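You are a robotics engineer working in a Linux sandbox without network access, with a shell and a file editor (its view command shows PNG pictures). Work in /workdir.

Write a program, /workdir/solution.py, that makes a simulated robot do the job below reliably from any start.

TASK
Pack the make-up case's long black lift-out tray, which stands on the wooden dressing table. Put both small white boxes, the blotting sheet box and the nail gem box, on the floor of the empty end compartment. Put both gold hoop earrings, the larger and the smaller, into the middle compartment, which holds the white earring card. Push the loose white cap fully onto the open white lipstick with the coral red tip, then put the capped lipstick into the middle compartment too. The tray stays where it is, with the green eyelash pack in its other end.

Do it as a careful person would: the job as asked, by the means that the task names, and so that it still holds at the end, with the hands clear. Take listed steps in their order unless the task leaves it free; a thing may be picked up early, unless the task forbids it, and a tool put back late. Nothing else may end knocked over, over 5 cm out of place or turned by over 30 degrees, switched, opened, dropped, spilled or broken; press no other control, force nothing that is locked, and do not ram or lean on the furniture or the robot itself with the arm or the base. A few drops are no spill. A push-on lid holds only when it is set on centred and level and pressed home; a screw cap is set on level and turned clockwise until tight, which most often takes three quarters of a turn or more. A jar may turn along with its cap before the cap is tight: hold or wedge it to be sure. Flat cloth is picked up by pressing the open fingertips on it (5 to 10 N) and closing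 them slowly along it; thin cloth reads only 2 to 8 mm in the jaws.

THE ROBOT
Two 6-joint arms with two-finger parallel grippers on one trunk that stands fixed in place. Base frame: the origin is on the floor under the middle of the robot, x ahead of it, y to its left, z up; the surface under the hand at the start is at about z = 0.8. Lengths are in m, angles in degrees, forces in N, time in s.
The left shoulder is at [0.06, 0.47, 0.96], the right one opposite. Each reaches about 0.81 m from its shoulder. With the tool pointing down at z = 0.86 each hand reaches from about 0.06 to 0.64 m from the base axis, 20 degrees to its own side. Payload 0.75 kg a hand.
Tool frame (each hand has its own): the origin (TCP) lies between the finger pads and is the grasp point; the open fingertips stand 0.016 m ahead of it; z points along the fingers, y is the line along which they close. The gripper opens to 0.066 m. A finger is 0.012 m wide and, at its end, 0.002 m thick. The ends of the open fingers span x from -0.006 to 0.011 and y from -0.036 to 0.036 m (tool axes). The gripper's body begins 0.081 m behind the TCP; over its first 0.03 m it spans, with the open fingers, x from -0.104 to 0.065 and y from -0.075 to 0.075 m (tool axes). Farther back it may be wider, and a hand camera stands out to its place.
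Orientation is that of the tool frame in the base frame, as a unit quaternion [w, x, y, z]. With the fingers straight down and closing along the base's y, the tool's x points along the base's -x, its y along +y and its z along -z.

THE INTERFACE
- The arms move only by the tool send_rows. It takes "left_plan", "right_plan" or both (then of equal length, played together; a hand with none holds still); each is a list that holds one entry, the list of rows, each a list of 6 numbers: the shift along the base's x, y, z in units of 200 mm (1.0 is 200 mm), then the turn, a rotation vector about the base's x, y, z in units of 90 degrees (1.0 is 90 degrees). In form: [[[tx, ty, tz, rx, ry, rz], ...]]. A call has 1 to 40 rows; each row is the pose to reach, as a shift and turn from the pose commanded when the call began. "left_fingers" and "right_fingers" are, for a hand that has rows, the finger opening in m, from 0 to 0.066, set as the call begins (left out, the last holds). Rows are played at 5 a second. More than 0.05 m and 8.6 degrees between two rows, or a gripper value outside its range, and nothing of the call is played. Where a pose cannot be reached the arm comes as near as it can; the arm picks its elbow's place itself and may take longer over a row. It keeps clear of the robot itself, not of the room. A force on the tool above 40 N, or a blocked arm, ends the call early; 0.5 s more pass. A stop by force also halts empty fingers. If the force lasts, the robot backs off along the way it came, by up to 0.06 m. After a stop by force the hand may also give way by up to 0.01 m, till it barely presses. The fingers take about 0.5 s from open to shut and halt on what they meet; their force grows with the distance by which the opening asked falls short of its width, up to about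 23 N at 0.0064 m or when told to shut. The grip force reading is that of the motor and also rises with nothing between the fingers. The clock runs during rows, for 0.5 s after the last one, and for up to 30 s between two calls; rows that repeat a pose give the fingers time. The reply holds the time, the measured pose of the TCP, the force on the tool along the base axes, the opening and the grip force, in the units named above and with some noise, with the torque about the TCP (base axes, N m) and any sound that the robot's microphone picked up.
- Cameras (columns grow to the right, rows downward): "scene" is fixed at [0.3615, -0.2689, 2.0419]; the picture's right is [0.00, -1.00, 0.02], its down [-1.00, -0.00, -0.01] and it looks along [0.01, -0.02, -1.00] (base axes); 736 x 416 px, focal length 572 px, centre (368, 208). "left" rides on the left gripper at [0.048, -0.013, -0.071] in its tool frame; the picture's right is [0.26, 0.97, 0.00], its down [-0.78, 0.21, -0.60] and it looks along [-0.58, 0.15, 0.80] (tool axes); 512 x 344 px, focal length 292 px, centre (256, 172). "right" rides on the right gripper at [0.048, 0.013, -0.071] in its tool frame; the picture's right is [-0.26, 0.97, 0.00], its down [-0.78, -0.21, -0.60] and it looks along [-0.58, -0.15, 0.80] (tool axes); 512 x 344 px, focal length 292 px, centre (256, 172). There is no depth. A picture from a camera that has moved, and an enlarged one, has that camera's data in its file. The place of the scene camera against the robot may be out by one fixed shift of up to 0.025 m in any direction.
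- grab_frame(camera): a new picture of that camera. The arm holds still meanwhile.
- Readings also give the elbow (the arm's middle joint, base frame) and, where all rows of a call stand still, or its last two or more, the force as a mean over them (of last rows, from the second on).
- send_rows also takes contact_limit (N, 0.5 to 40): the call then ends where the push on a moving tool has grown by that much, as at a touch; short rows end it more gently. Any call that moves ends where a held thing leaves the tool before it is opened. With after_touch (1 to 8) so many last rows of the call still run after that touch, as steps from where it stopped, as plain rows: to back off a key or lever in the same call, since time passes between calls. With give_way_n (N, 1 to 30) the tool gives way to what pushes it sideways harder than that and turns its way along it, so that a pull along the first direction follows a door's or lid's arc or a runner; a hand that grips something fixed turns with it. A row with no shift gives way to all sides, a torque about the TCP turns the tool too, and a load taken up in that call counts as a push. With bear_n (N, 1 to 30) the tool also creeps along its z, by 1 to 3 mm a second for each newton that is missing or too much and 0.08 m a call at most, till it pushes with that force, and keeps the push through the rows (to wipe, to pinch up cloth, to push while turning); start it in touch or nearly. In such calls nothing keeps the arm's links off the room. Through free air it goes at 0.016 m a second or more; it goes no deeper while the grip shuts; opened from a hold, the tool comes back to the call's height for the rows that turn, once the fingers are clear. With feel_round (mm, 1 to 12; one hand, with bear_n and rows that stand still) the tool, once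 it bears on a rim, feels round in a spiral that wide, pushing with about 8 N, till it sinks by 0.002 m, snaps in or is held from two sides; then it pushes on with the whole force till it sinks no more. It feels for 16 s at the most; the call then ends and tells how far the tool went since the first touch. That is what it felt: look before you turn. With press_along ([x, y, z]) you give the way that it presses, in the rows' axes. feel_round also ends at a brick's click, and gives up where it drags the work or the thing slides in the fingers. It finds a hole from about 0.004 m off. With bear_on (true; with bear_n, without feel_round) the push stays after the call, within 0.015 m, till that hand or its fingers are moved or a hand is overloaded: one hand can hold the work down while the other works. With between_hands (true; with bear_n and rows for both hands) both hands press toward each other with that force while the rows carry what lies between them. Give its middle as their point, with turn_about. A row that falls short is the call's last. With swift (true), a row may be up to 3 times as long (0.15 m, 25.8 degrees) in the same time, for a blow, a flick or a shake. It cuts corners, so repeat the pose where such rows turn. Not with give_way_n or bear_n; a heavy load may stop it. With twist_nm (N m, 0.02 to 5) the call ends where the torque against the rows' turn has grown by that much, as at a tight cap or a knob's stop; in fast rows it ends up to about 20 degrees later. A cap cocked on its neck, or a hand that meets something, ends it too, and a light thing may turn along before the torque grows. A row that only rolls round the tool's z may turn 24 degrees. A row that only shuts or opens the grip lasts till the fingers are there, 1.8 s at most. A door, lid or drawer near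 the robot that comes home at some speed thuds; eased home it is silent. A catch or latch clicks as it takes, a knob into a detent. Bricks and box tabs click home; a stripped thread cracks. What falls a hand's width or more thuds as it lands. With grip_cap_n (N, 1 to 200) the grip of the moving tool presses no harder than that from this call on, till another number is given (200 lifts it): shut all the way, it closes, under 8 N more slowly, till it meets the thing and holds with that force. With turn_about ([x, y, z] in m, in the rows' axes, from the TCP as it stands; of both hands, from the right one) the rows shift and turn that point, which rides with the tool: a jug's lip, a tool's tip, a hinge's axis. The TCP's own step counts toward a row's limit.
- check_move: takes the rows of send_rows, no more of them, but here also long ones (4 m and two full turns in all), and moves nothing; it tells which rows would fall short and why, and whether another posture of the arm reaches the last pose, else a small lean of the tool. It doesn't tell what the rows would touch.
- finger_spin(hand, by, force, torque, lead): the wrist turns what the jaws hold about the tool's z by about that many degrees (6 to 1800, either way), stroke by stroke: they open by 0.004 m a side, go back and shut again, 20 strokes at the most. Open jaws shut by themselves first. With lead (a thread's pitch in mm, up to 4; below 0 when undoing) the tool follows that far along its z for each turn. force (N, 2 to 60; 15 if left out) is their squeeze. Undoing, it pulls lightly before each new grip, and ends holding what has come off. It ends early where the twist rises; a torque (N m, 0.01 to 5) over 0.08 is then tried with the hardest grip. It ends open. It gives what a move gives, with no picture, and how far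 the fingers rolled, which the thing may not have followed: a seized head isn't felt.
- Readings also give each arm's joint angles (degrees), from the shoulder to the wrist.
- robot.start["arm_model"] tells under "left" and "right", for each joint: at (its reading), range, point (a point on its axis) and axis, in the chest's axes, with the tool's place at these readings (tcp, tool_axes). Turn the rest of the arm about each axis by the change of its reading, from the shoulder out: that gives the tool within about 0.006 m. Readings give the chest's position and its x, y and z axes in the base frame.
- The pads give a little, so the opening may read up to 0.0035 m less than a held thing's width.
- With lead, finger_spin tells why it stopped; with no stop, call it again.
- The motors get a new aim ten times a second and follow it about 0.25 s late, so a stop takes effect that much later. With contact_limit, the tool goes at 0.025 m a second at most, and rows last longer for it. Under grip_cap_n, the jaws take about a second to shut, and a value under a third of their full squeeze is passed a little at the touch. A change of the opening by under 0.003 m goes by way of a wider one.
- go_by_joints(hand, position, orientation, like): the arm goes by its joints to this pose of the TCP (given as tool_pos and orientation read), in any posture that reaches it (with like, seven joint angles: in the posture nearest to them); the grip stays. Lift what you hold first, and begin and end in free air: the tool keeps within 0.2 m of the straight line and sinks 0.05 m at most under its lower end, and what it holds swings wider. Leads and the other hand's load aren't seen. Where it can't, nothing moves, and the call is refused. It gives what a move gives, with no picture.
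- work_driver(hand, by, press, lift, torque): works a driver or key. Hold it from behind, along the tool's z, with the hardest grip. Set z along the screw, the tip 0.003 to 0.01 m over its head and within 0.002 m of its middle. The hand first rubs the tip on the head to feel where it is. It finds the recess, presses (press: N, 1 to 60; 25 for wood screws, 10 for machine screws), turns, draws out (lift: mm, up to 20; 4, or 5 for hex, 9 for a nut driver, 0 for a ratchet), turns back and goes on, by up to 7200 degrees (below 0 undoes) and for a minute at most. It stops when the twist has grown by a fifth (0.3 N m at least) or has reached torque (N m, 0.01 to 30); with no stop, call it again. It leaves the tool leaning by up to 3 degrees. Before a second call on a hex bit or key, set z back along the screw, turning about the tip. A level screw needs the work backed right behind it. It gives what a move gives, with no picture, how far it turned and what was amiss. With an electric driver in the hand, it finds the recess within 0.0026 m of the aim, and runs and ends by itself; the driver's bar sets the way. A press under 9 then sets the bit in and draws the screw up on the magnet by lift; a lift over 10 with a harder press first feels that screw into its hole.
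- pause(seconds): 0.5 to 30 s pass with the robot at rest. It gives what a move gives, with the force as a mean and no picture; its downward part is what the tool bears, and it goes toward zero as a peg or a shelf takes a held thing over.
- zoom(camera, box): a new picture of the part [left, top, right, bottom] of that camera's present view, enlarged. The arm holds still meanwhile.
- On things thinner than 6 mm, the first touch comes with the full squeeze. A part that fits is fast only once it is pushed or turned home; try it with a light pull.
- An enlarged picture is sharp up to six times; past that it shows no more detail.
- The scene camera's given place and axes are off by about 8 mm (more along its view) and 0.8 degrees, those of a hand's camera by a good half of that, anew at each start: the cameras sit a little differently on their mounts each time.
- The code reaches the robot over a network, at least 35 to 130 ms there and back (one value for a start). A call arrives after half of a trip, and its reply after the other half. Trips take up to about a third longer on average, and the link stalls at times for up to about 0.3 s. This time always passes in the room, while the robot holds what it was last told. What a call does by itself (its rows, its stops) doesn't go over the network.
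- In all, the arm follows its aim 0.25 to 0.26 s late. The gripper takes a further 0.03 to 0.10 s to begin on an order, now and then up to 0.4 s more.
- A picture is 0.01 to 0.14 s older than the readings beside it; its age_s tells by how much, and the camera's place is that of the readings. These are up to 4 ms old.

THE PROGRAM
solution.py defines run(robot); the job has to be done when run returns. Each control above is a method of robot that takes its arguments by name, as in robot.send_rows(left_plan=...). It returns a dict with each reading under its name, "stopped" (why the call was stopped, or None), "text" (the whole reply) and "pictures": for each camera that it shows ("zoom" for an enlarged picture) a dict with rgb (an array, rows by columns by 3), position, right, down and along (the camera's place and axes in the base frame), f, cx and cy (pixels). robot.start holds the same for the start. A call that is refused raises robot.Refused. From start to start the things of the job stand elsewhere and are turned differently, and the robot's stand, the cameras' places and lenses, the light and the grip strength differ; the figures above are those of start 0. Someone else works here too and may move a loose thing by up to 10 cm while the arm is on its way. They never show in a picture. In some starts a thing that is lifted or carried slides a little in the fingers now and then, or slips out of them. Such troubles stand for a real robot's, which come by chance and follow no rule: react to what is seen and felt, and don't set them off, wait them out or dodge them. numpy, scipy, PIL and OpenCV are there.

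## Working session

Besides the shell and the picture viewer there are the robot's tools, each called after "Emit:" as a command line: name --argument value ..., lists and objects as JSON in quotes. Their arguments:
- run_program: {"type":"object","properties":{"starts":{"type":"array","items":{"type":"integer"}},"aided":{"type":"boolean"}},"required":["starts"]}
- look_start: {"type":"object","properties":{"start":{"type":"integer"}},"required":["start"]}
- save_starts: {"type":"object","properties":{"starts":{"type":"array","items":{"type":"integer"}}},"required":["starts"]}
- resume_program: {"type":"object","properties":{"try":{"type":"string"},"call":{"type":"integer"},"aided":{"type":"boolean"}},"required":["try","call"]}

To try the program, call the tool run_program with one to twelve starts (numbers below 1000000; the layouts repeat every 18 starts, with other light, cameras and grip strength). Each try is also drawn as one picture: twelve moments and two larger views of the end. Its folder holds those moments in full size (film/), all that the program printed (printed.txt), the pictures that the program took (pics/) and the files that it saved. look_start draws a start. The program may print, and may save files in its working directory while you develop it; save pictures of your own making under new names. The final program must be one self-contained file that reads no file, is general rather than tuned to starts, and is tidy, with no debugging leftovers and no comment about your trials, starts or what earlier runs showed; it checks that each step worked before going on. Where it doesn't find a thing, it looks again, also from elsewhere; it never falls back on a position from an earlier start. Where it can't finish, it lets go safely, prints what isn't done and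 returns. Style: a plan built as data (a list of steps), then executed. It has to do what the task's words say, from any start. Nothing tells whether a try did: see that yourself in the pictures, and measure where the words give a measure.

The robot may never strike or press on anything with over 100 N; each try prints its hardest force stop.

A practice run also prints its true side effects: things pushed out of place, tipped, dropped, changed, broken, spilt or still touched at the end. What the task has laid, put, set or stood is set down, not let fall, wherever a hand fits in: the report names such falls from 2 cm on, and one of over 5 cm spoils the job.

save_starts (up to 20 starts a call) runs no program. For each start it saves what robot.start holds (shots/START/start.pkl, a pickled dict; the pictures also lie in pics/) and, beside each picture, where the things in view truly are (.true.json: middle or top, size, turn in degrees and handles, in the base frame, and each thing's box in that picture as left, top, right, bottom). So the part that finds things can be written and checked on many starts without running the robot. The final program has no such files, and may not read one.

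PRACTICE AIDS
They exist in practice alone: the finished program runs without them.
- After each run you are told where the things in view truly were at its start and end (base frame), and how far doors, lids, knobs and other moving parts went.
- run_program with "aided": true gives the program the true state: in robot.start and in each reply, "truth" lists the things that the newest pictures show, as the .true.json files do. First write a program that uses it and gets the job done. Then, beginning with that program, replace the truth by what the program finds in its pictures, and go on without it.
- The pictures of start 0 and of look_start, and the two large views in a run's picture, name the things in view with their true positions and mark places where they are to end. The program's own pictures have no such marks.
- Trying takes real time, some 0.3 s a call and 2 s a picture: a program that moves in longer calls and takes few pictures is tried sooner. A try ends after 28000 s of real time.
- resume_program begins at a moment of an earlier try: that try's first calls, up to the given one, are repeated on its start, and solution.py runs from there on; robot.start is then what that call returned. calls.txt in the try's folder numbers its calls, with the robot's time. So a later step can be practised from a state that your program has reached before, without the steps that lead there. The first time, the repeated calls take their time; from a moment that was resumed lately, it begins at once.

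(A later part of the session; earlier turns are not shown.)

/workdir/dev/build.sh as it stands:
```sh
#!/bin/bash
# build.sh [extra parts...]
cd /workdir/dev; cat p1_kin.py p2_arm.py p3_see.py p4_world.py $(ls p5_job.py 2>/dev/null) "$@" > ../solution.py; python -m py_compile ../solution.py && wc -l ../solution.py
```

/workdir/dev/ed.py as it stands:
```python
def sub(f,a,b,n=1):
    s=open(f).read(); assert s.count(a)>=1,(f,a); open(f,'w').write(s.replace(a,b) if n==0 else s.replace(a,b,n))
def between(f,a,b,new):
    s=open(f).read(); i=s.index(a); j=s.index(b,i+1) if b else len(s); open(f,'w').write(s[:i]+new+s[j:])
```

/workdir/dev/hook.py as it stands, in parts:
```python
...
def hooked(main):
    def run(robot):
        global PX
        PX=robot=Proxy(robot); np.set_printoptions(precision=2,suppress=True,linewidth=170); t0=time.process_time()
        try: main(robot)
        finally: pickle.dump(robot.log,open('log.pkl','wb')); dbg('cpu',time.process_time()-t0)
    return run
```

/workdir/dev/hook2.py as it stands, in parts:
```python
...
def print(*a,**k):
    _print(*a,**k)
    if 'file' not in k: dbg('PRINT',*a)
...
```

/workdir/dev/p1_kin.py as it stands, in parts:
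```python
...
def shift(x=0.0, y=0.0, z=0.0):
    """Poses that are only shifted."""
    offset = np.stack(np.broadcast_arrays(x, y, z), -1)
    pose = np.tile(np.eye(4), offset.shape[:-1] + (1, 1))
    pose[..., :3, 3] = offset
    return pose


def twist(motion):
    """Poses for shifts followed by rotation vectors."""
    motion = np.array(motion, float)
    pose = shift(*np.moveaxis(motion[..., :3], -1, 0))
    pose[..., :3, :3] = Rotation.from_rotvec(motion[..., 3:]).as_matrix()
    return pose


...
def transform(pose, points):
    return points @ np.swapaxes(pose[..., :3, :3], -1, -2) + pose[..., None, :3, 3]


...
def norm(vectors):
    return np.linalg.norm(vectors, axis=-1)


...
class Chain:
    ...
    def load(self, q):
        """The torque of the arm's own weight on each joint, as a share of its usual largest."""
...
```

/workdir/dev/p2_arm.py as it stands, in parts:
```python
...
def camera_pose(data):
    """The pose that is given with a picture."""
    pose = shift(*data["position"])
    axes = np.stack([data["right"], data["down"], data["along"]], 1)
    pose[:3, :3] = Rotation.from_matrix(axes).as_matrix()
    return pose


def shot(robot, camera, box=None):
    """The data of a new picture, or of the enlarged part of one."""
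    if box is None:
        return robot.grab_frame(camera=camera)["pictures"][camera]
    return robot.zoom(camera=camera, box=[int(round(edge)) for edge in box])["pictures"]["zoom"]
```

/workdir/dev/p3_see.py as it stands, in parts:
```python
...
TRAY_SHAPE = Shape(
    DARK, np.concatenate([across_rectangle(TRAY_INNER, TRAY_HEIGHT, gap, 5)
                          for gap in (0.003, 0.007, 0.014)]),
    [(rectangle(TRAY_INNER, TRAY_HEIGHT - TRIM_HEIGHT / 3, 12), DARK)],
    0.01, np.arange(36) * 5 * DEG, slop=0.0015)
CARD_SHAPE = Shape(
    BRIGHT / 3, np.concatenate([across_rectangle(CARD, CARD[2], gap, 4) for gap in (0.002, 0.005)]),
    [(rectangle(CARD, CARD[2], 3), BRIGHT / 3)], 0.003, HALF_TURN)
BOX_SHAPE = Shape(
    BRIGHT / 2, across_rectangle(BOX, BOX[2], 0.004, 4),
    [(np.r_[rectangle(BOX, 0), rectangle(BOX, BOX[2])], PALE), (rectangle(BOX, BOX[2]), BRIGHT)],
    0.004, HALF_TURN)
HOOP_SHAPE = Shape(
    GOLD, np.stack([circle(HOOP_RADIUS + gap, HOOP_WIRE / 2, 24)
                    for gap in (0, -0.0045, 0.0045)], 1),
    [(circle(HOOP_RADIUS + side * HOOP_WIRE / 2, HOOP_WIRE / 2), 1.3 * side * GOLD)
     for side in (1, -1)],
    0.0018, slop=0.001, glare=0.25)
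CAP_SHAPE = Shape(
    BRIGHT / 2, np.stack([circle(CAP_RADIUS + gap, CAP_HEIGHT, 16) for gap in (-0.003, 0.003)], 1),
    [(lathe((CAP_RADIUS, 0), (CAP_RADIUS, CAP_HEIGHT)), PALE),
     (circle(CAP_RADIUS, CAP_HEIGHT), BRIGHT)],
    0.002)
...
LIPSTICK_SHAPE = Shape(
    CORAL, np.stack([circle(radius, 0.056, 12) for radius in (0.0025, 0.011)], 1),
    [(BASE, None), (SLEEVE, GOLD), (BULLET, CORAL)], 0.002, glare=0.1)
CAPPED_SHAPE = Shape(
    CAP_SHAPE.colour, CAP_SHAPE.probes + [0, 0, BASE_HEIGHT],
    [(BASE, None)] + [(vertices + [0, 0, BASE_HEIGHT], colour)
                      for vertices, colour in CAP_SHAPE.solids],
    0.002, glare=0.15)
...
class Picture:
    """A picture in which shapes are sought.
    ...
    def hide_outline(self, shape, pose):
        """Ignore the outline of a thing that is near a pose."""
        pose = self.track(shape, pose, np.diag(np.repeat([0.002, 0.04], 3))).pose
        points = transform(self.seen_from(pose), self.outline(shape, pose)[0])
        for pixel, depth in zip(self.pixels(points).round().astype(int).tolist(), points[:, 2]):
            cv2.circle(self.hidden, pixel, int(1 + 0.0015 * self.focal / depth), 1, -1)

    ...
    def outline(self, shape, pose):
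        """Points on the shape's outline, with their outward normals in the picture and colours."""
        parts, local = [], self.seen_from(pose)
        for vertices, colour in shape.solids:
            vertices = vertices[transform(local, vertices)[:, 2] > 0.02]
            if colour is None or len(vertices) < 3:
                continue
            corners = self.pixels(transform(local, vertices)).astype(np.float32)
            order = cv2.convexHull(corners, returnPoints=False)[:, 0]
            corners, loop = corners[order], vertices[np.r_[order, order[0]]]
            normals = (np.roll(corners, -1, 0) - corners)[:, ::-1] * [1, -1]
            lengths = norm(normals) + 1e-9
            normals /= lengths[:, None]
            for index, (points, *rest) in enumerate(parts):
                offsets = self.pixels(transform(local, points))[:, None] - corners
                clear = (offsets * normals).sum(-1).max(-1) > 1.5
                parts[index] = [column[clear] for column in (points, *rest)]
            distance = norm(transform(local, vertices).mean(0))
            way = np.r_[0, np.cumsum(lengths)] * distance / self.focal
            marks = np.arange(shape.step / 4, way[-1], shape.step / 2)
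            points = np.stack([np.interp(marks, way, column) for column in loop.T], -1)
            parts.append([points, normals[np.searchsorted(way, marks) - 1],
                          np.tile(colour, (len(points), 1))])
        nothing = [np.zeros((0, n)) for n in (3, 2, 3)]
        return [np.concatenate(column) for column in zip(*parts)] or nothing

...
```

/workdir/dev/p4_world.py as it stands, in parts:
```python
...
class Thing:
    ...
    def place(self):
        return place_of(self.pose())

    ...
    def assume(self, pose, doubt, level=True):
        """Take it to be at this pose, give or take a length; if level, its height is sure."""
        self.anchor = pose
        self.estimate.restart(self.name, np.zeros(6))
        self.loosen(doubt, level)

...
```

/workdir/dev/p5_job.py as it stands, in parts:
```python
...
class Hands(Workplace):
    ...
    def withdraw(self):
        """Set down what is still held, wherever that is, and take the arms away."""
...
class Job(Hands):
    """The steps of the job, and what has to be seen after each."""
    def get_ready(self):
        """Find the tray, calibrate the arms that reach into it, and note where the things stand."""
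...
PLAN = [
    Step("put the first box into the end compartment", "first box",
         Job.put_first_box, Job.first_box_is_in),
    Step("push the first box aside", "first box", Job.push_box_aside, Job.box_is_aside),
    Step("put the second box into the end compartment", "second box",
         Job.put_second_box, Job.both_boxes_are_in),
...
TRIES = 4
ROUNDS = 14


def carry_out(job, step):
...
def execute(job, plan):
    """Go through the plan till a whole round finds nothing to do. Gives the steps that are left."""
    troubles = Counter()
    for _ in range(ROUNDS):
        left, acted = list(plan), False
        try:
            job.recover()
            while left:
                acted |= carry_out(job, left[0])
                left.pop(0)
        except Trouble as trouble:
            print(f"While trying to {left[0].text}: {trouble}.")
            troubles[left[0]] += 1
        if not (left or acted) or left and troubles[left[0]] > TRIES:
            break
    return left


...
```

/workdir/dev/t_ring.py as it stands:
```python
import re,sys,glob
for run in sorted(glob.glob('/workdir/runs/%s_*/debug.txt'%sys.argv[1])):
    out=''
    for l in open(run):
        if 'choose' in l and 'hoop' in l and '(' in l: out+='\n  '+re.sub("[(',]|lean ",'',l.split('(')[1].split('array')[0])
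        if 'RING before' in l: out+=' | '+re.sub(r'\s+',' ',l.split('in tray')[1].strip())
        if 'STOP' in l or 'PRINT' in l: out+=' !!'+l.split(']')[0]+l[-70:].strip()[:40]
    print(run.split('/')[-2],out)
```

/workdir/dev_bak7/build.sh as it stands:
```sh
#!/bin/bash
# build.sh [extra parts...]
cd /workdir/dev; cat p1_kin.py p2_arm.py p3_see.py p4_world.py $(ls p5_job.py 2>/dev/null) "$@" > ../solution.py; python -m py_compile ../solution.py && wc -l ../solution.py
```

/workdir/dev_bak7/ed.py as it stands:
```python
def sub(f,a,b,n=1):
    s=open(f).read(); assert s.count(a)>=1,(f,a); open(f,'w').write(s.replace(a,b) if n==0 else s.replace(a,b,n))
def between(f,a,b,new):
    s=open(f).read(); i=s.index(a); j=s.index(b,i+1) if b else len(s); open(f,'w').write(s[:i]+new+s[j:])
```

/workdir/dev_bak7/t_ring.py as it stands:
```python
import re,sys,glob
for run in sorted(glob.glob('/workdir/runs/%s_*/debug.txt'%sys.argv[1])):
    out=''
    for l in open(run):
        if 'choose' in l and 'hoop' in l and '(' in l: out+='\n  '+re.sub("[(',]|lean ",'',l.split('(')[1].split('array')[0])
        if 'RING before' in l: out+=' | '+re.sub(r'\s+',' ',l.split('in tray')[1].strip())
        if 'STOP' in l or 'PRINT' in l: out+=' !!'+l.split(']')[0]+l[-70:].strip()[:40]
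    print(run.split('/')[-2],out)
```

View /workdir/runs/035_start119/film.png

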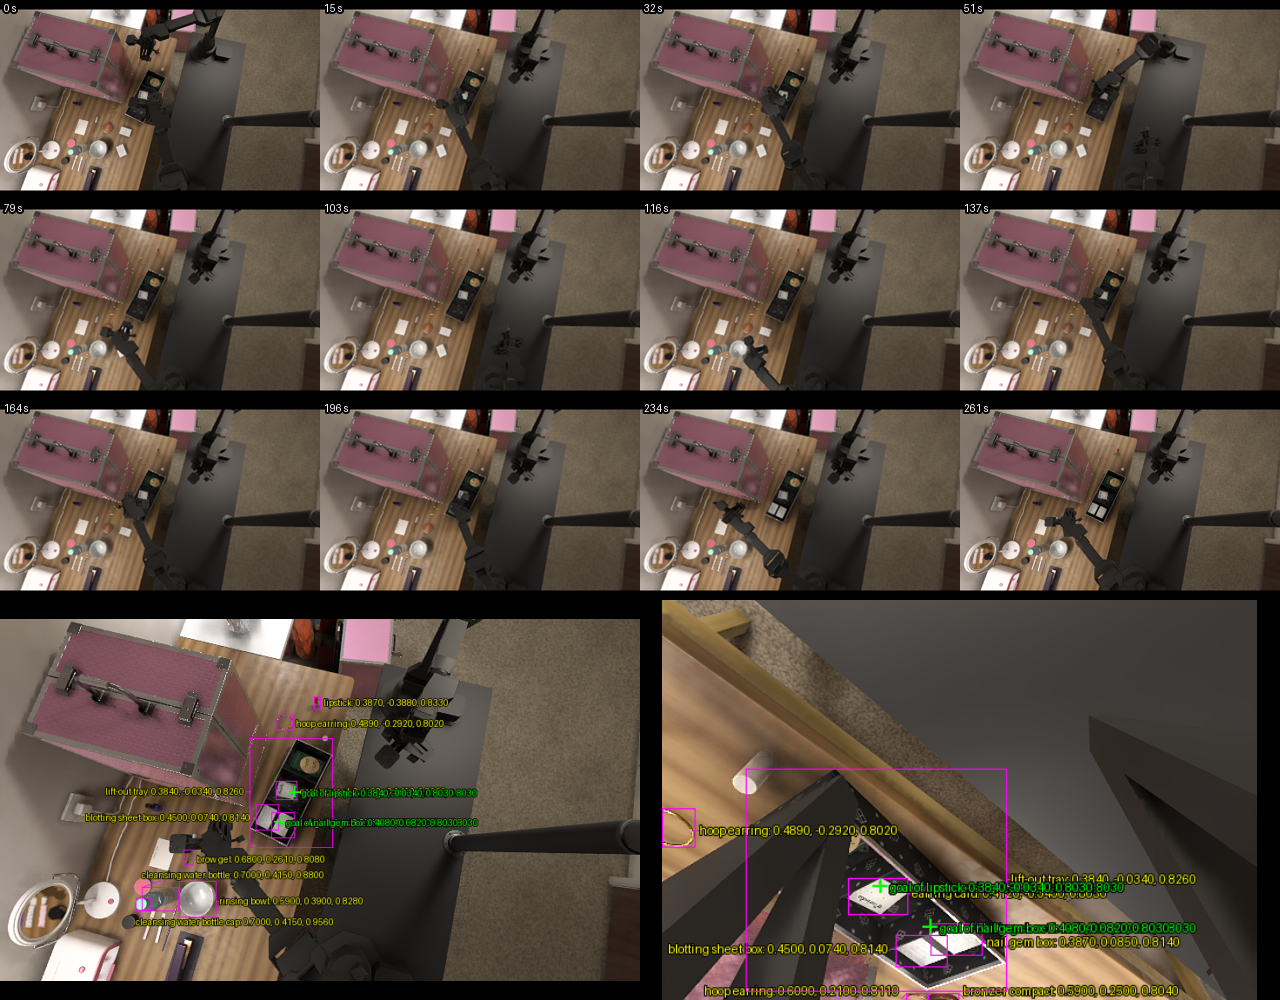

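```bash
cd /workdir/runs/035_start119/pics; ls *.png | tail -12 | tr '\n' ' '; python -c "
import cv2,glob,numpy as np
f=sorted(glob.glob('*_left.png'))[-6:]
im=[cv2.resize(cv2.imread(x),(512,344)) for x in f]
for i,x in zip(im,f): cv2.putText(i,x,(4,14),0,.5,(0,255,255),1)
cv2.imwrite('/tmp/v.png',np.vstack([np.hstack(im[:3]),np.hstack(im[3:])]))"
```

```text
166_left.png 170_left.png 173_left.png 175_left.png 177_left.png 179_left.png 182_left.png 185_left.png 196_left.png 198_left.png 200_left.png 203_left.png 
```

View /tmp/v.png

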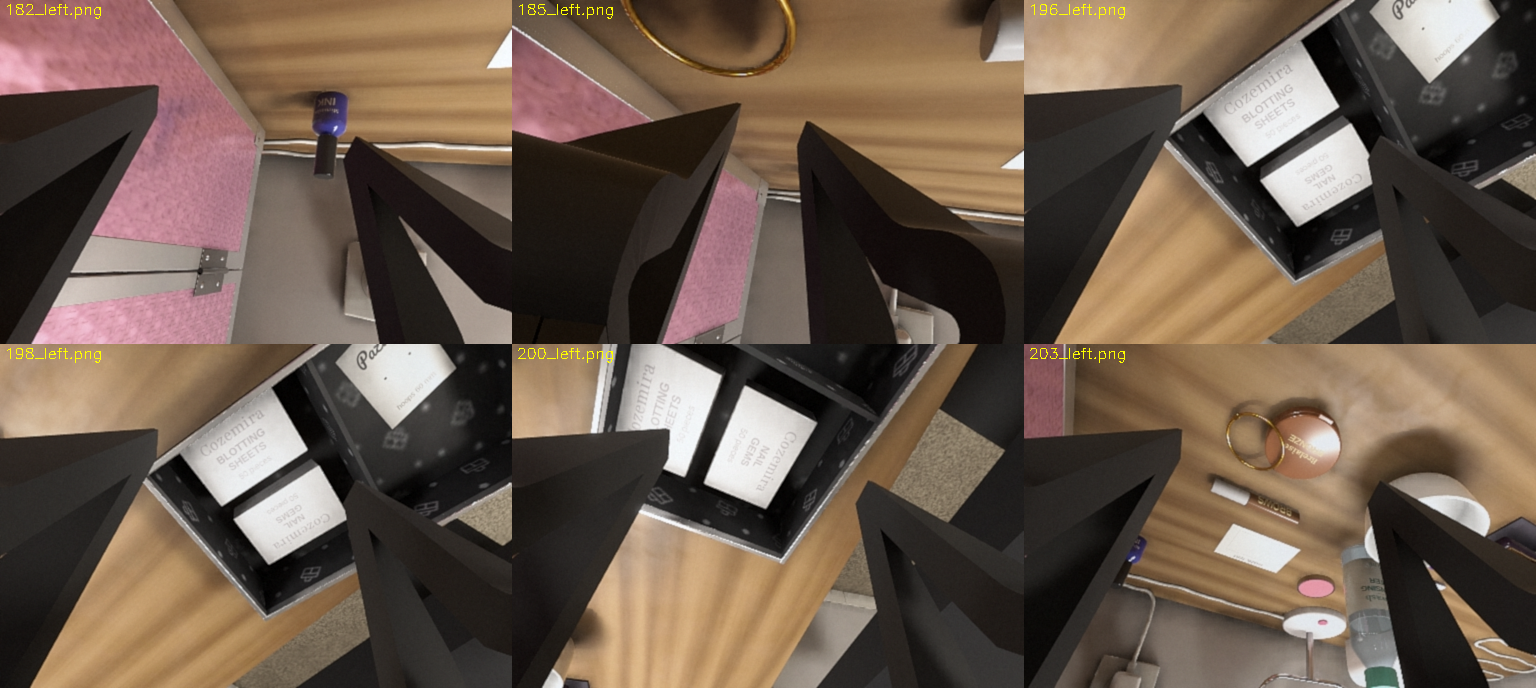

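```bash
cd /workdir/dev; cat off.py | head -20; cat > t_fuzz.py <<'E'
from off import *
import json,sys
d=json.load(open('/workdir/runs/035_start119/pics/203_left.json')); d['rgb']=cv2.imread('/workdir/runs/035_start119/pics/203_left.png')[...,::-1]
d.setdefault('cx',256); d.setdefault('cy',172)
rng=np.random.default_rng(int(sys.argv[1])); bad=0; cam=camera_pose(d); worst=0
for i in range(1500):
    zoom=rng.choice([1,2]); pic=Picture('left',dict(d,f=d['f']*zoom),lambda: cam,0.002)
    shape=[HOOP_SHAPE,BOX_SHAPE,TRAY_SHAPE,CARD_SHAPE,CAP_SHAPE,LIPSTICK_SHAPE,CAPPED_SHAPE][i%7]
    p=rng.normal(0,.4,3)*[1,1,rng.choice([.05,.2,1])]
    if norm(p)<.06: continue
    pose=cam@twist(np.r_[p,rng.normal(0,2,3)]); t0=time.time()
    try:
        worst=max(worst,len(pic.outline(shape,pose)[0]))
        pic.hide_outline(shape,pose)
    except Exception as e: bad+=1; print(i,p.round(2),type(e),str(e)[:80]) if bad<5 else 0
print('bad',bad,'most points',worst)
E
timeout 280 python t_fuzz.py 0
cat > /tmp/e.py <<'E'
from ed import *
sub('p3_see.py','''            vertices = vertices[transform(local, vertices)[:, 2] > 0.02]
''','''            seen = transform(local, vertices)
            vertices = vertices[seen[:, 2] > np.maximum(0.02, 0.2 * norm(seen))]
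''')
E
PYTHONPATH=. python /tmp/e.py; timeout 280 python t_fuzz.py 0
```

```text
"""offline helpers: load parts, replay logged pictures"""
from scipy.optimize import least_squares
import sys,pickle,time,glob; sys.path.insert(0,'/workdir/dev')
exec(''.join(open(f'/workdir/dev/{p}.py').read() for p in('p1_kin','p2_arm','p3_see','p4_world')))
np.set_printoptions(precision=2,suppress=True,linewidth=190)
def tname(t): return t['name'] if t['name']!='hoop earring' else 'hoop%d'%round(t['size'][0]*1000)
def tpose(t,z=TABLE): return shift(t['centre'][0],t['centre'][1],z)@turn(2,t['yaw']*DEG)
def loadrun(run):
    L=pickle.load(open(f'/workdir/runs/{run}/log.pkl','rb')); T={}; P=[]; tag=''; last=L[0][2]
    for n,k,r,*_ in L:
        for t in r.get('truth',[]): T.setdefault(tname(t),t)
        if n=='tag': tag=k
        if 'left_opening' in r: last=r
        if n in('grab_frame','zoom'): P.append((tag,k['camera'],n=='zoom',list(r['pictures'].values())[0],last))
    class R: start=L[0][2]
    return R,T,P
def draw(pic,shape,pose,im=None,col=(0,255,0)):
    if im is None:
        im=pic.rgb.clip(0,255).astype('u1')[...,::-1].copy(); im[pic.hidden>0,0]=120
    pts=pic.outline(shape,pose)[0] if shape.solids else shape.probes.mean(1)
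11 [0.02 0.8  0.02] <class 'cv2.error'> OpenCV(4.12.0) /io/opencv/modules/imgproc/src/imgwarp.cpp:1713: error: (-215:Ass
59 [-1.19 -0.3   0.01] <class 'cv2.error'> OpenCV(4.12.0) /io/opencv/modules/imgproc/src/imgwarp.cpp:1713: error: (-215:Ass
91 [0.36 0.69 0.06] <class 'cv2.error'> OpenCV(4.12.0) /io/opencv/modules/imgproc/src/imgwarp.cpp:1713: error: (-215:Ass
98 [-0.4   0.52  0.06] <class 'cv2.error'> OpenCV(4.12.0) /io/opencv/modules/imgproc/src/imgwarp.cpp:1713: error: (-215:Ass
bad 36 most points 147628
bad 0 most points 3427
```

```bash
cd /workdir/dev; ./build.sh hook.py hook2.py; sed -n 150,167p ../runs/035_start119/calls.txt; cat x_inj.py | head -30
```

```text
2024 ../solution.py
150 229.1 s grab_frame
151 231.6 s send_rows
152 231.6 s grab_frame
153 234.0 s send_rows
154 234.1 s grab_frame
155 235.2 s send_rows
156 236.8 s send_rows
157 236.8 s grab_frame
158 238.2 s send_rows
159 239.5 s send_rows
160 240.7 s send_rows
161 241.7 s send_rows
162 242.6 s send_rows
163 244.8 s send_rows
164 247.1 s send_rows
165 248.7 s send_rows
166 252.7 s send_rows
167 252.8 s grab_frame

_pu=Hands.pick_up; DROPS=Counter(); RNG=None
def pick_up(job,thing,choice):
    global RNG
    arm=_pu(job,thing,choice); st=job.robot.start
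    if RNG is None: RNG=np.random.default_rng(int(abs(st['left_tool_pos'][0])*1e4)+int(abs(st['right_contact_force'][0])*10)+5)
    if thing.shape is HOOP_SHAPE and DROPS[thing.name]<2:
        DROPS[thing.name]+=1
        for _ in range(40):
            goals=shift(RNG.uniform(-.2,.2),RNG.uniform(-.065,.065),.06)@YAWS
            try: g=job.best_goal(arm,job.tray,goals); break
            except Trouble: pass
        job.travel(arm,shift(z=.04)@job.tray.pose()@g@inverse(arm.hold))
        arm.set_fingers(.02); arm.set_fingers(0); dbg('INJECT',mm(place_of(g))); job.check_hold(arm)
    return arm
Hands.pick_up=pick_up
```

Emit:
resume_program --try "035_start119" --call 173 --aided true

```text
start 119: the program crashed; ended at 261 s after 0 calls; force stops 0; side effects: hoop was dropped, not set down; hoop earring was let fall 9 cm into its place; picture: runs/036_start119/film.png
truly, at the start (base frame, m): blotting sheet box middle [0.448, 0.368, 0.811], turned -52.0 degrees; lift-out tray card compartment top [0.409, 0.082, 0.803], turned -102.0 degrees; nail gem box middle [0.458, 0.241, 0.811], turned 177.0 degrees; hoop earring middle [0.489, -0.292, 0.802], turned -10.0 degrees; lift-out tray jewellery compartment top [0.385, -0.035, 0.803], turned -102.0 degrees; hoop earring middle [0.591, 0.123, 0.802], turned -165.0 degrees; lipstick middle [0.387, -0.388, 0.833], turned -147.0 degrees; lipstick cap middle [0.32, -0.25, 0.823], turned -90.0 degrees; false eyelash pack middle [0.361, -0.152, 0.812], turned -100.0 degrees; lift-out tray middle [0.385, -0.035, 0.826], turned -102.0 degrees; earring card middle [0.412, -0.041, 0.803], turned -88.0 degrees; make-up case left latch middle [0.582, -0.084, 1.267], turned to -0.0 degrees (shut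 0.0, open 120.0); make-up case plain lid middle [0.722, -0.179, 1.139], turned to -0.0 degrees (shut 0.0, open 92.0); make-up case middle [0.722, -0.082, 0.965], turned 0.0 degrees; make-up case handle lid middle [0.722, 0.018, 1.14], turned to -0.0 degrees (shut 0.0, open 92.0)
truly, at the end (base frame, m): blotting sheet box middle [0.45, 0.074, 0.814], turned -101.0 degrees; lift-out tray card compartment top [0.408, 0.082, 0.803], turned -101.0 degrees; nail gem box middle [0.387, 0.085, 0.814], turned 79.0 degrees; hoop earring middle [0.489, -0.292, 0.802], turned -10.0 degrees; lift-out tray jewellery compartment top [0.384, -0.034, 0.803], turned -101.0 degrees; hoop earring middle [0.609, 0.21, 0.811], turned -118.0 degrees; lipstick middle [0.387, -0.388, 0.833], turned -147.0 degrees; bronzer compact lid middle [0.59, 0.25, 0.813], turned to -0.0 degrees (shut 0.0, open 120.0); bronzer compact middle [0.59, 0.25, 0.804], turned -90.0 degrees; brow gel cap middle [0.68, 0.241, 0.808], turned 90.0 degrees; brow gel middle [0.68, 0.261, 0.808], turned 90.0 degrees; rinsing bowl middle [0.59, 0.39, 0.828], turned -90.0 degrees; cleansing water bottle cap middle [0.7, 0.415, 0.956], turned -90.0 degrees; earring card middle [0.412, -0.04, 0.803], turned -87.0 degrees; lift-out tray middle [0.384, -0.034, 0.826], turned -101.0 degrees; cleansing water bottle middle [0.7, 0.415, 0.88], turned -90.0 degrees
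truly, parts that move: make-up case left latch turns from 0 (shut) to 120 (open) degrees: -0 at the start, -0 to -0 on the way, -0 at the end; make-up case plain lid turns from 0 (shut) to 92 (open) degrees: -0 at the start, -0 to -0 on the way, -0 at the end; make-up case handle lid turns from 0 (shut) to 92 (open) degrees: -0 at the start, -0 to -0 on the way, -0 at the end; bronzer compact lid turns from 0 (shut) to 120 (open) degrees: -0 at the start, -0 to -0 on the way, -0 at the end
Traceback (most recent call last):
  File "solution.py", line 1940, in run
    try: main(robot)
         ~~~~^^^^^^^
  File "solution.py", line 1879, in run
    job, left = Job(robot), PLAN
                ~~~^^^^^^^
  File "solution.py", line 1412, in __init__
    super().__init__(robot)
    ~~~~~~~~~~~~~~~~^^^^^^^
  File "solution.py", line 1960, in w
    r=f(s,*a,**k); after(s,r,*a,**k); return r
  File "solution.py", line 1045, in __init__
    self.arms = [Arm(robot, side, self.estimate) for side in ("left", "right")]
                 ~~~^^^^^^^^^^^^^^^^^^^^^^^^^^^^
  File "solution.py", line 372, in __init__
    self.first_picture = robot.start["pictures"][side]
                         ~~~~~~~~~~~~~~~~~~~~~~~^^^^^^
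KeyError: 'right'
```

```bash
cd /workdir/dev; cat > x_res.py <<'E'

def experiment(robot):
    st=robot.start; st['pictures']=dict(st.get('pictures') or {})
    for c in('left','right'): st['pictures'][c]=shot(robot,c)
    job=Job(robot); job.get_ready()
    hs=[job.things[n] for n in('first hoop','second hoop')]; at=np.array([.6,.2,.8])
    h=min(hs,key=lambda t: norm(t.place()-at) if t.known else .2)
    h.assume(shift(*at),.004); h.fallen=True
    left=execute(job,PLAN[3:5]); job.withdraw(); print('left',len(left))
run=hooked(experiment)
E
./build.sh hook.py hook2.py x_res.py
```

```text
2034 ../solution.py
```

Emit:
resume_program --try "035_start119" --call 173 --aided true

```text
start 119: the program ran to its end; ended at 588 s after 201 calls; force stops 0; side effects: none; picture: runs/037_start119/film.png
truly, at the start (base frame, m): blotting sheet box middle [0.448, 0.368, 0.811], turned -52.0 degrees; lift-out tray card compartment top [0.409, 0.082, 0.803], turned -102.0 degrees; nail gem box middle [0.458, 0.241, 0.811], turned 177.0 degrees; hoop earring middle [0.489, -0.292, 0.802], turned -10.0 degrees; lift-out tray jewellery compartment top [0.385, -0.035, 0.803], turned -102.0 degrees; hoop earring middle [0.591, 0.123, 0.802], turned -165.0 degrees; lipstick middle [0.387, -0.388, 0.833], turned -147.0 degrees; lipstick cap middle [0.32, -0.25, 0.823], turned -90.0 degrees; false eyelash pack middle [0.361, -0.152, 0.812], turned -100.0 degrees; lift-out tray middle [0.385, -0.035, 0.826], turned -102.0 degrees; earring card middle [0.412, -0.041, 0.803], turned -88.0 degrees; make-up case left latch middle [0.582, -0.084, 1.267], turned to -0.0 degrees (shut 0.0, open 120.0); make-up case plain lid middle [0.722, -0.179, 1.139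], turned to -0.0 degrees (shut 0.0, open 92.0); make-up case middle [0.722, -0.082, 0.965], turned 0.0 degrees; make-up case handle lid middle [0.722, 0.018, 1.14], turned to -0.0 degrees (shut 0.0, open 92.0)
truly, at the end (base frame, m): blotting sheet box middle [0.45, 0.074, 0.814], turned -101.0 degrees; lift-out tray card compartment top [0.408, 0.082, 0.803], turned -101.0 degrees; nail gem box middle [0.387, 0.085, 0.814], turned 79.0 degrees; hoop earring middle [0.411, -0.029, 0.805], turned 7.0 degrees; lift-out tray jewellery compartment top [0.384, -0.035, 0.803], turned -101.0 degrees; hoop earring middle [0.403, -0.053, 0.808], turned -135.0 degrees; lipstick middle [0.387, -0.388, 0.833], turned -147.0 degrees; lipstick cap middle [0.32, -0.25, 0.823], turned -90.0 degrees; false eyelash pack middle [0.361, -0.151, 0.812], turned -99.0 degrees; lift-out tray middle [0.384, -0.035, 0.826], turned -101.0 degrees; earring card middle [0.413, -0.04, 0.803], turned -87.0 degrees
truly, parts that move: make-up case left latch turns from 0 (shut) to 120 (open) degrees: -0 at the start, -0 to -0 on the way, -0 at the end; make-up case plain lid turns from 0 (shut) to 92 (open) degrees: -0 at the start, -0 to -0 on the way, -0 at the end; make-up case handle lid turns from 0 (shut) to 92 (open) degrees: -0 at the start, -0 to -0 on the way, -0 at the end; bronzer compact lid turns from 0 (shut) to 120 (open) degrees: -0 at the start, -0 to -0 on the way, -0 at the end; straightener arm turns from 0 (shut) to 7 (open) degrees: -0 at the start, -0 to -0 on the way, -0 at the end; nail lamp 60 second button slides from 0 (shut) to 2 (open) mm: -0 at the start, -0 to -0 on the way, -0 at the end; brush holder flap turns from 0 (shut) to 145 (open) degrees: 140.4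 at the start, 140.4 to 140.4 on the way, 140.4 at the end
left 0
```

```bash
cd /workdir/dev; python t_ring.py 037; grep -n "=== STEP" -A60 ../runs/037_start119/debug.txt | grep -v "  in \|RING fingers\|fingers 0" | cut -c1-170 | head -48
```

```text
037_start119 
  right -5  | [60.7 58.2 53. ] tilt 3 tips [77.3 36.8 50.5] open 0.0036 inhand [ 1.1 1.3 -1.1]
  right -5  | [-9.1 24.7 18. ] tilt 4 tips [9.3 3.7 4.1] open 0.0031 inhand [ 1.6 0.4 -0.5]
  left -30  | [-9.1 24.7 5. ] tilt 0 tips [-31.8 47.2 47.2] open 0.0044 inhand [ 25.4 -58.6 40.8]
  left -20  | [13.9 22.2 13. ] tilt 12 tips [29.6 0.7 5.7] open 0.0032 inhand [ 1.3 -1.7 6. ] !![201 588[201 588] PRINT left 0
106:[102 451] === STEP put the first hoop into the middle compartment
107-[102 451] search first hoop
108-[104 453]   sightings first hoop right [('0.95/1.00', 486.0, -289.0, 802.0)]
109-[104 453]   obs right first hoop OK 0.95/1.00 moved [ 1.  -0.5  0. ] at [ 486.8 -289.7  800. ] err [-2.2  2.3 -1.3] tyaw -10 yaw -0 ttilt 0 lean 0
113-[104 453]   choose first hoop ('right', 'lean -5', array([ 22.53,  39.11,  88.23,   5.96,  50.89, -71.16]))
114-[104 453] pick_up first hoop 
115-[106 458]   obs right first hoop OK 0.98/0.86 moved [-0.   0.4  0.1] at [ 486.7 -289.3  800. ] err [-2.3  2.7 -1.3] tyaw -10 yaw -0 ttilt 0 lean 0
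117-[109 460]   obs right first hoop OK 1.13/0.84 moved [-0.2 -0.3 -0. ] at [ 486.7 -289.5  800. ] err [-2.3  2.5 -1.3] tyaw -10 yaw -0 ttilt 0 lean 0
118-[113 465]     lower [-0.6 -0.1  3.8] [-0.1  0.3 -0.3] z 799.9 F [-6.1, -4.0, 10.2]
120-[115 468]   hold first hoop 0.0036 err [-2.4  2.  -0.6] tyaw -10 yaw 90 ttilt 0 tilt 0 vs 0
121-[115 468]   way [array([210.,  90.,  95.]), array([59.5, 74. , 95. ]), array([59.5, 58. , 51. ])]
122-[118 473]     settle [-1.1  1.3 -0. ] [-0.3 -0.1  0.2] z 858.7 F [2.3, 1.1, 4.9]
123-[119 474]     lower [ 0.4  0.6 -0.2] [ 0.3  0.4 -0.1] z 850.5 F [2.9, 3.9, 5.7]
124-[119 474]   hold first hoop 0.0036 err [-3.1  2.6 -1.7] tyaw 22 yaw 123 ttilt 3 tilt 3 vs 0
125-[119 474] let_go right 
126-[119 474]    RING before in tray [60.7 58.2 53. ] tilt 3 tips [77.3 36.8 50.5] open 0.0036 inhand [ 1.1  1.3 -1.1]
130-[123 479]   obs right first hoop OK 1.19/1.00 moved [-0.1  1.1  0. ] at [ 425.4 -102.9  851. ] err [-3.6  2.1 -1.3] tyaw 22 yaw 124 ttilt 4 lean 0
131-[123 479]   choose first hoop ('right', 'lean -5', array([ 43.16,  45.04,  68.72,   5.42,  66.8 , -97.53]))
132-[123 479] pick_up first hoop 
133-[125 482]   obs right first hoop OK 1.18/1.00 moved [-0.1  0.1  0.1] at [ 425.2 -103.   851. ] err [-3.8  2.  -1.3] tyaw 22 yaw 124 ttilt 4 lean 0
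135-[128 484]   obs right first hoop OK 1.17/0.82 moved [0.  0.1 0.1] at [ 425.  -103.1  851. ] err [-4.   1.9 -1.3] tyaw 22 yaw 124 ttilt 4 lean 0
136-[132 489]     lower [ 0.5 -0.4 -0.5] [ 0.3  0.  -0.1] z 839.6 F [0.7, 1.6, 5.0]
138-[134 492]   hold first hoop 0.0031 err [-3.2  2.1 -1.2] tyaw 22 yaw 139 ttilt 5 tilt 5 vs 0
139-[134 492] put_in_tray first hoop  
140-[135 493]   hold first hoop 0.0031 err [-3.7  1.8 -0.6] tyaw 8 yaw 124 ttilt 5 tilt 5 vs 0
141-[136 494]     settle [-0.   1.4  0.9] [ 0.1 -0.  -0.3] z 865.5 F [1.9, 2.1, 4.7]
142-[142 502]     lower [-0.5 -1.5  0.5] [-0.3  0.1 -0.1] z 804.1 F [-0.6, -1.6, 7.7]
143-[142 502]   hold first hoop 0.0031 err [-4.5  2.4 -1. ] tyaw 7 yaw 123 ttilt 4 tilt 4 vs 0
144-[142 502] let_go right
145-[142 502]    RING before in tray [-9.1 24.7 18. ] tilt 4 tips [9.3 3.7 4.1] open 0.0031 inhand [ 1.6  0.4 -0.5]
149-[145 506] search first hoop
150-[147 508]   sightings first hoop right [('1.21/1.00', 406.0, -29.0, 808.0)]
151-[147 508]   obs right first hoop OK 1.21/1.00 moved [-0.3  2.1  0. ] at [405.9 -27.1 803. ] err [-4.1  2.9 -1.3] tyaw 7 yaw 0 ttilt 0 lean 0
153-[147 508] === done
154:[147 508] === STEP put the second hoop into the middle compartment
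155-[147 508] search second hoop
156-[147 508] search_tumbled second hoop
157-[154 519]   obs left second hoop OK 0.96/1.00 moved [0.2 0.9 0.5] at [604.8 210.5 808.7] err [-4.1  0.3 -1.7] tyaw -118 yaw -60 ttilt 19 lean 18
158-[154 519]   obs left second hoop OK 1.09/1.00 moved [ 0.4 -0.  -0.4] at [604.9 210.4 808.2] err [-4.   0.2 -2.2] tyaw -118 yaw -60 ttilt 19 lean 18
159-[154 519]   obs left second hoop OK 0.96/1.00 moved [-0.7 -0.7  0.2] at [604.4 210.4 808.6] err [-4.5  0.2 -1.7] tyaw -118 yaw -60 ttilt 19 lean 18
163-[154 519]   choose second hoop ('left', 'lean -30', array([-26.07,  60.65,  46.71,  -6.42,  62.01,  37.15]))
164-[154 519] pick_up second hoop 
165-[156 529]   obs left second hoop OK 1.09/0.62 moved [ 0.6  0.1 -0.1] at [604.7 210.  808.4] err [-4.2 -0.1 -2. ] tyaw -118 yaw -60 ttilt 19 lean 18
167-[159 532]   obs left second hoop OK 0.97/0.91 moved [ 0.2 -0.   0. ] at [604.8 209.9 808.3] err [-4.1 -0.3 -2.1] tyaw -118 yaw -60 ttilt 19 lean 18
168-[162 536]     lower [-1.2 -0.2 -2.4] [0.3 0.5 0.3] z 802.2 F [-8.9, 5.2, 4.1]
170-[164 539]   hold second hoop 0.0044 err [-4.4  3.4 -2. ] tyaw -122 yaw -60 ttilt 19 tilt 19 vs 18
171-[164 539]   way [array([-210.,   90.,   95.]), array([-59.5,  74. ,  95. ]), array([-59.5,  58. ,  51. ])]
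172-[167 544]     settle [0.3 0.3 1.9] [ 0.2 -0.3 -0. ] z 856.8 F [13.5, -17.2, -2.5]
```

```bash
cd /workdir/dev; cat > /tmp/e.py <<'E'
from ed import *
f='p5_job.py'
sub(f,'''ROUNDS = 14
''','''ROUNDS = 14
SETBACKS = (Trouble, cv2.error, np.linalg.LinAlgError)
''')
sub(f,'''        except Trouble as trouble:
            print(f"While''','''        except SETBACKS as trouble:
            print(f"While''')
sub(f,'''    except Trouble as trouble:
        print(f"Stopped''','''    except SETBACKS as trouble:
        print(f"Stopped''')
E
PYTHONPATH=. python /tmp/e.py; ./build.sh; awk 'length>100' ../solution.py; python -m pyflakes ../solution.py 2>&1 | head; cp ../solution.py ../clean_038.py
```

```text
1888 ../solution.py
python3.13: No module named pyflakes
```

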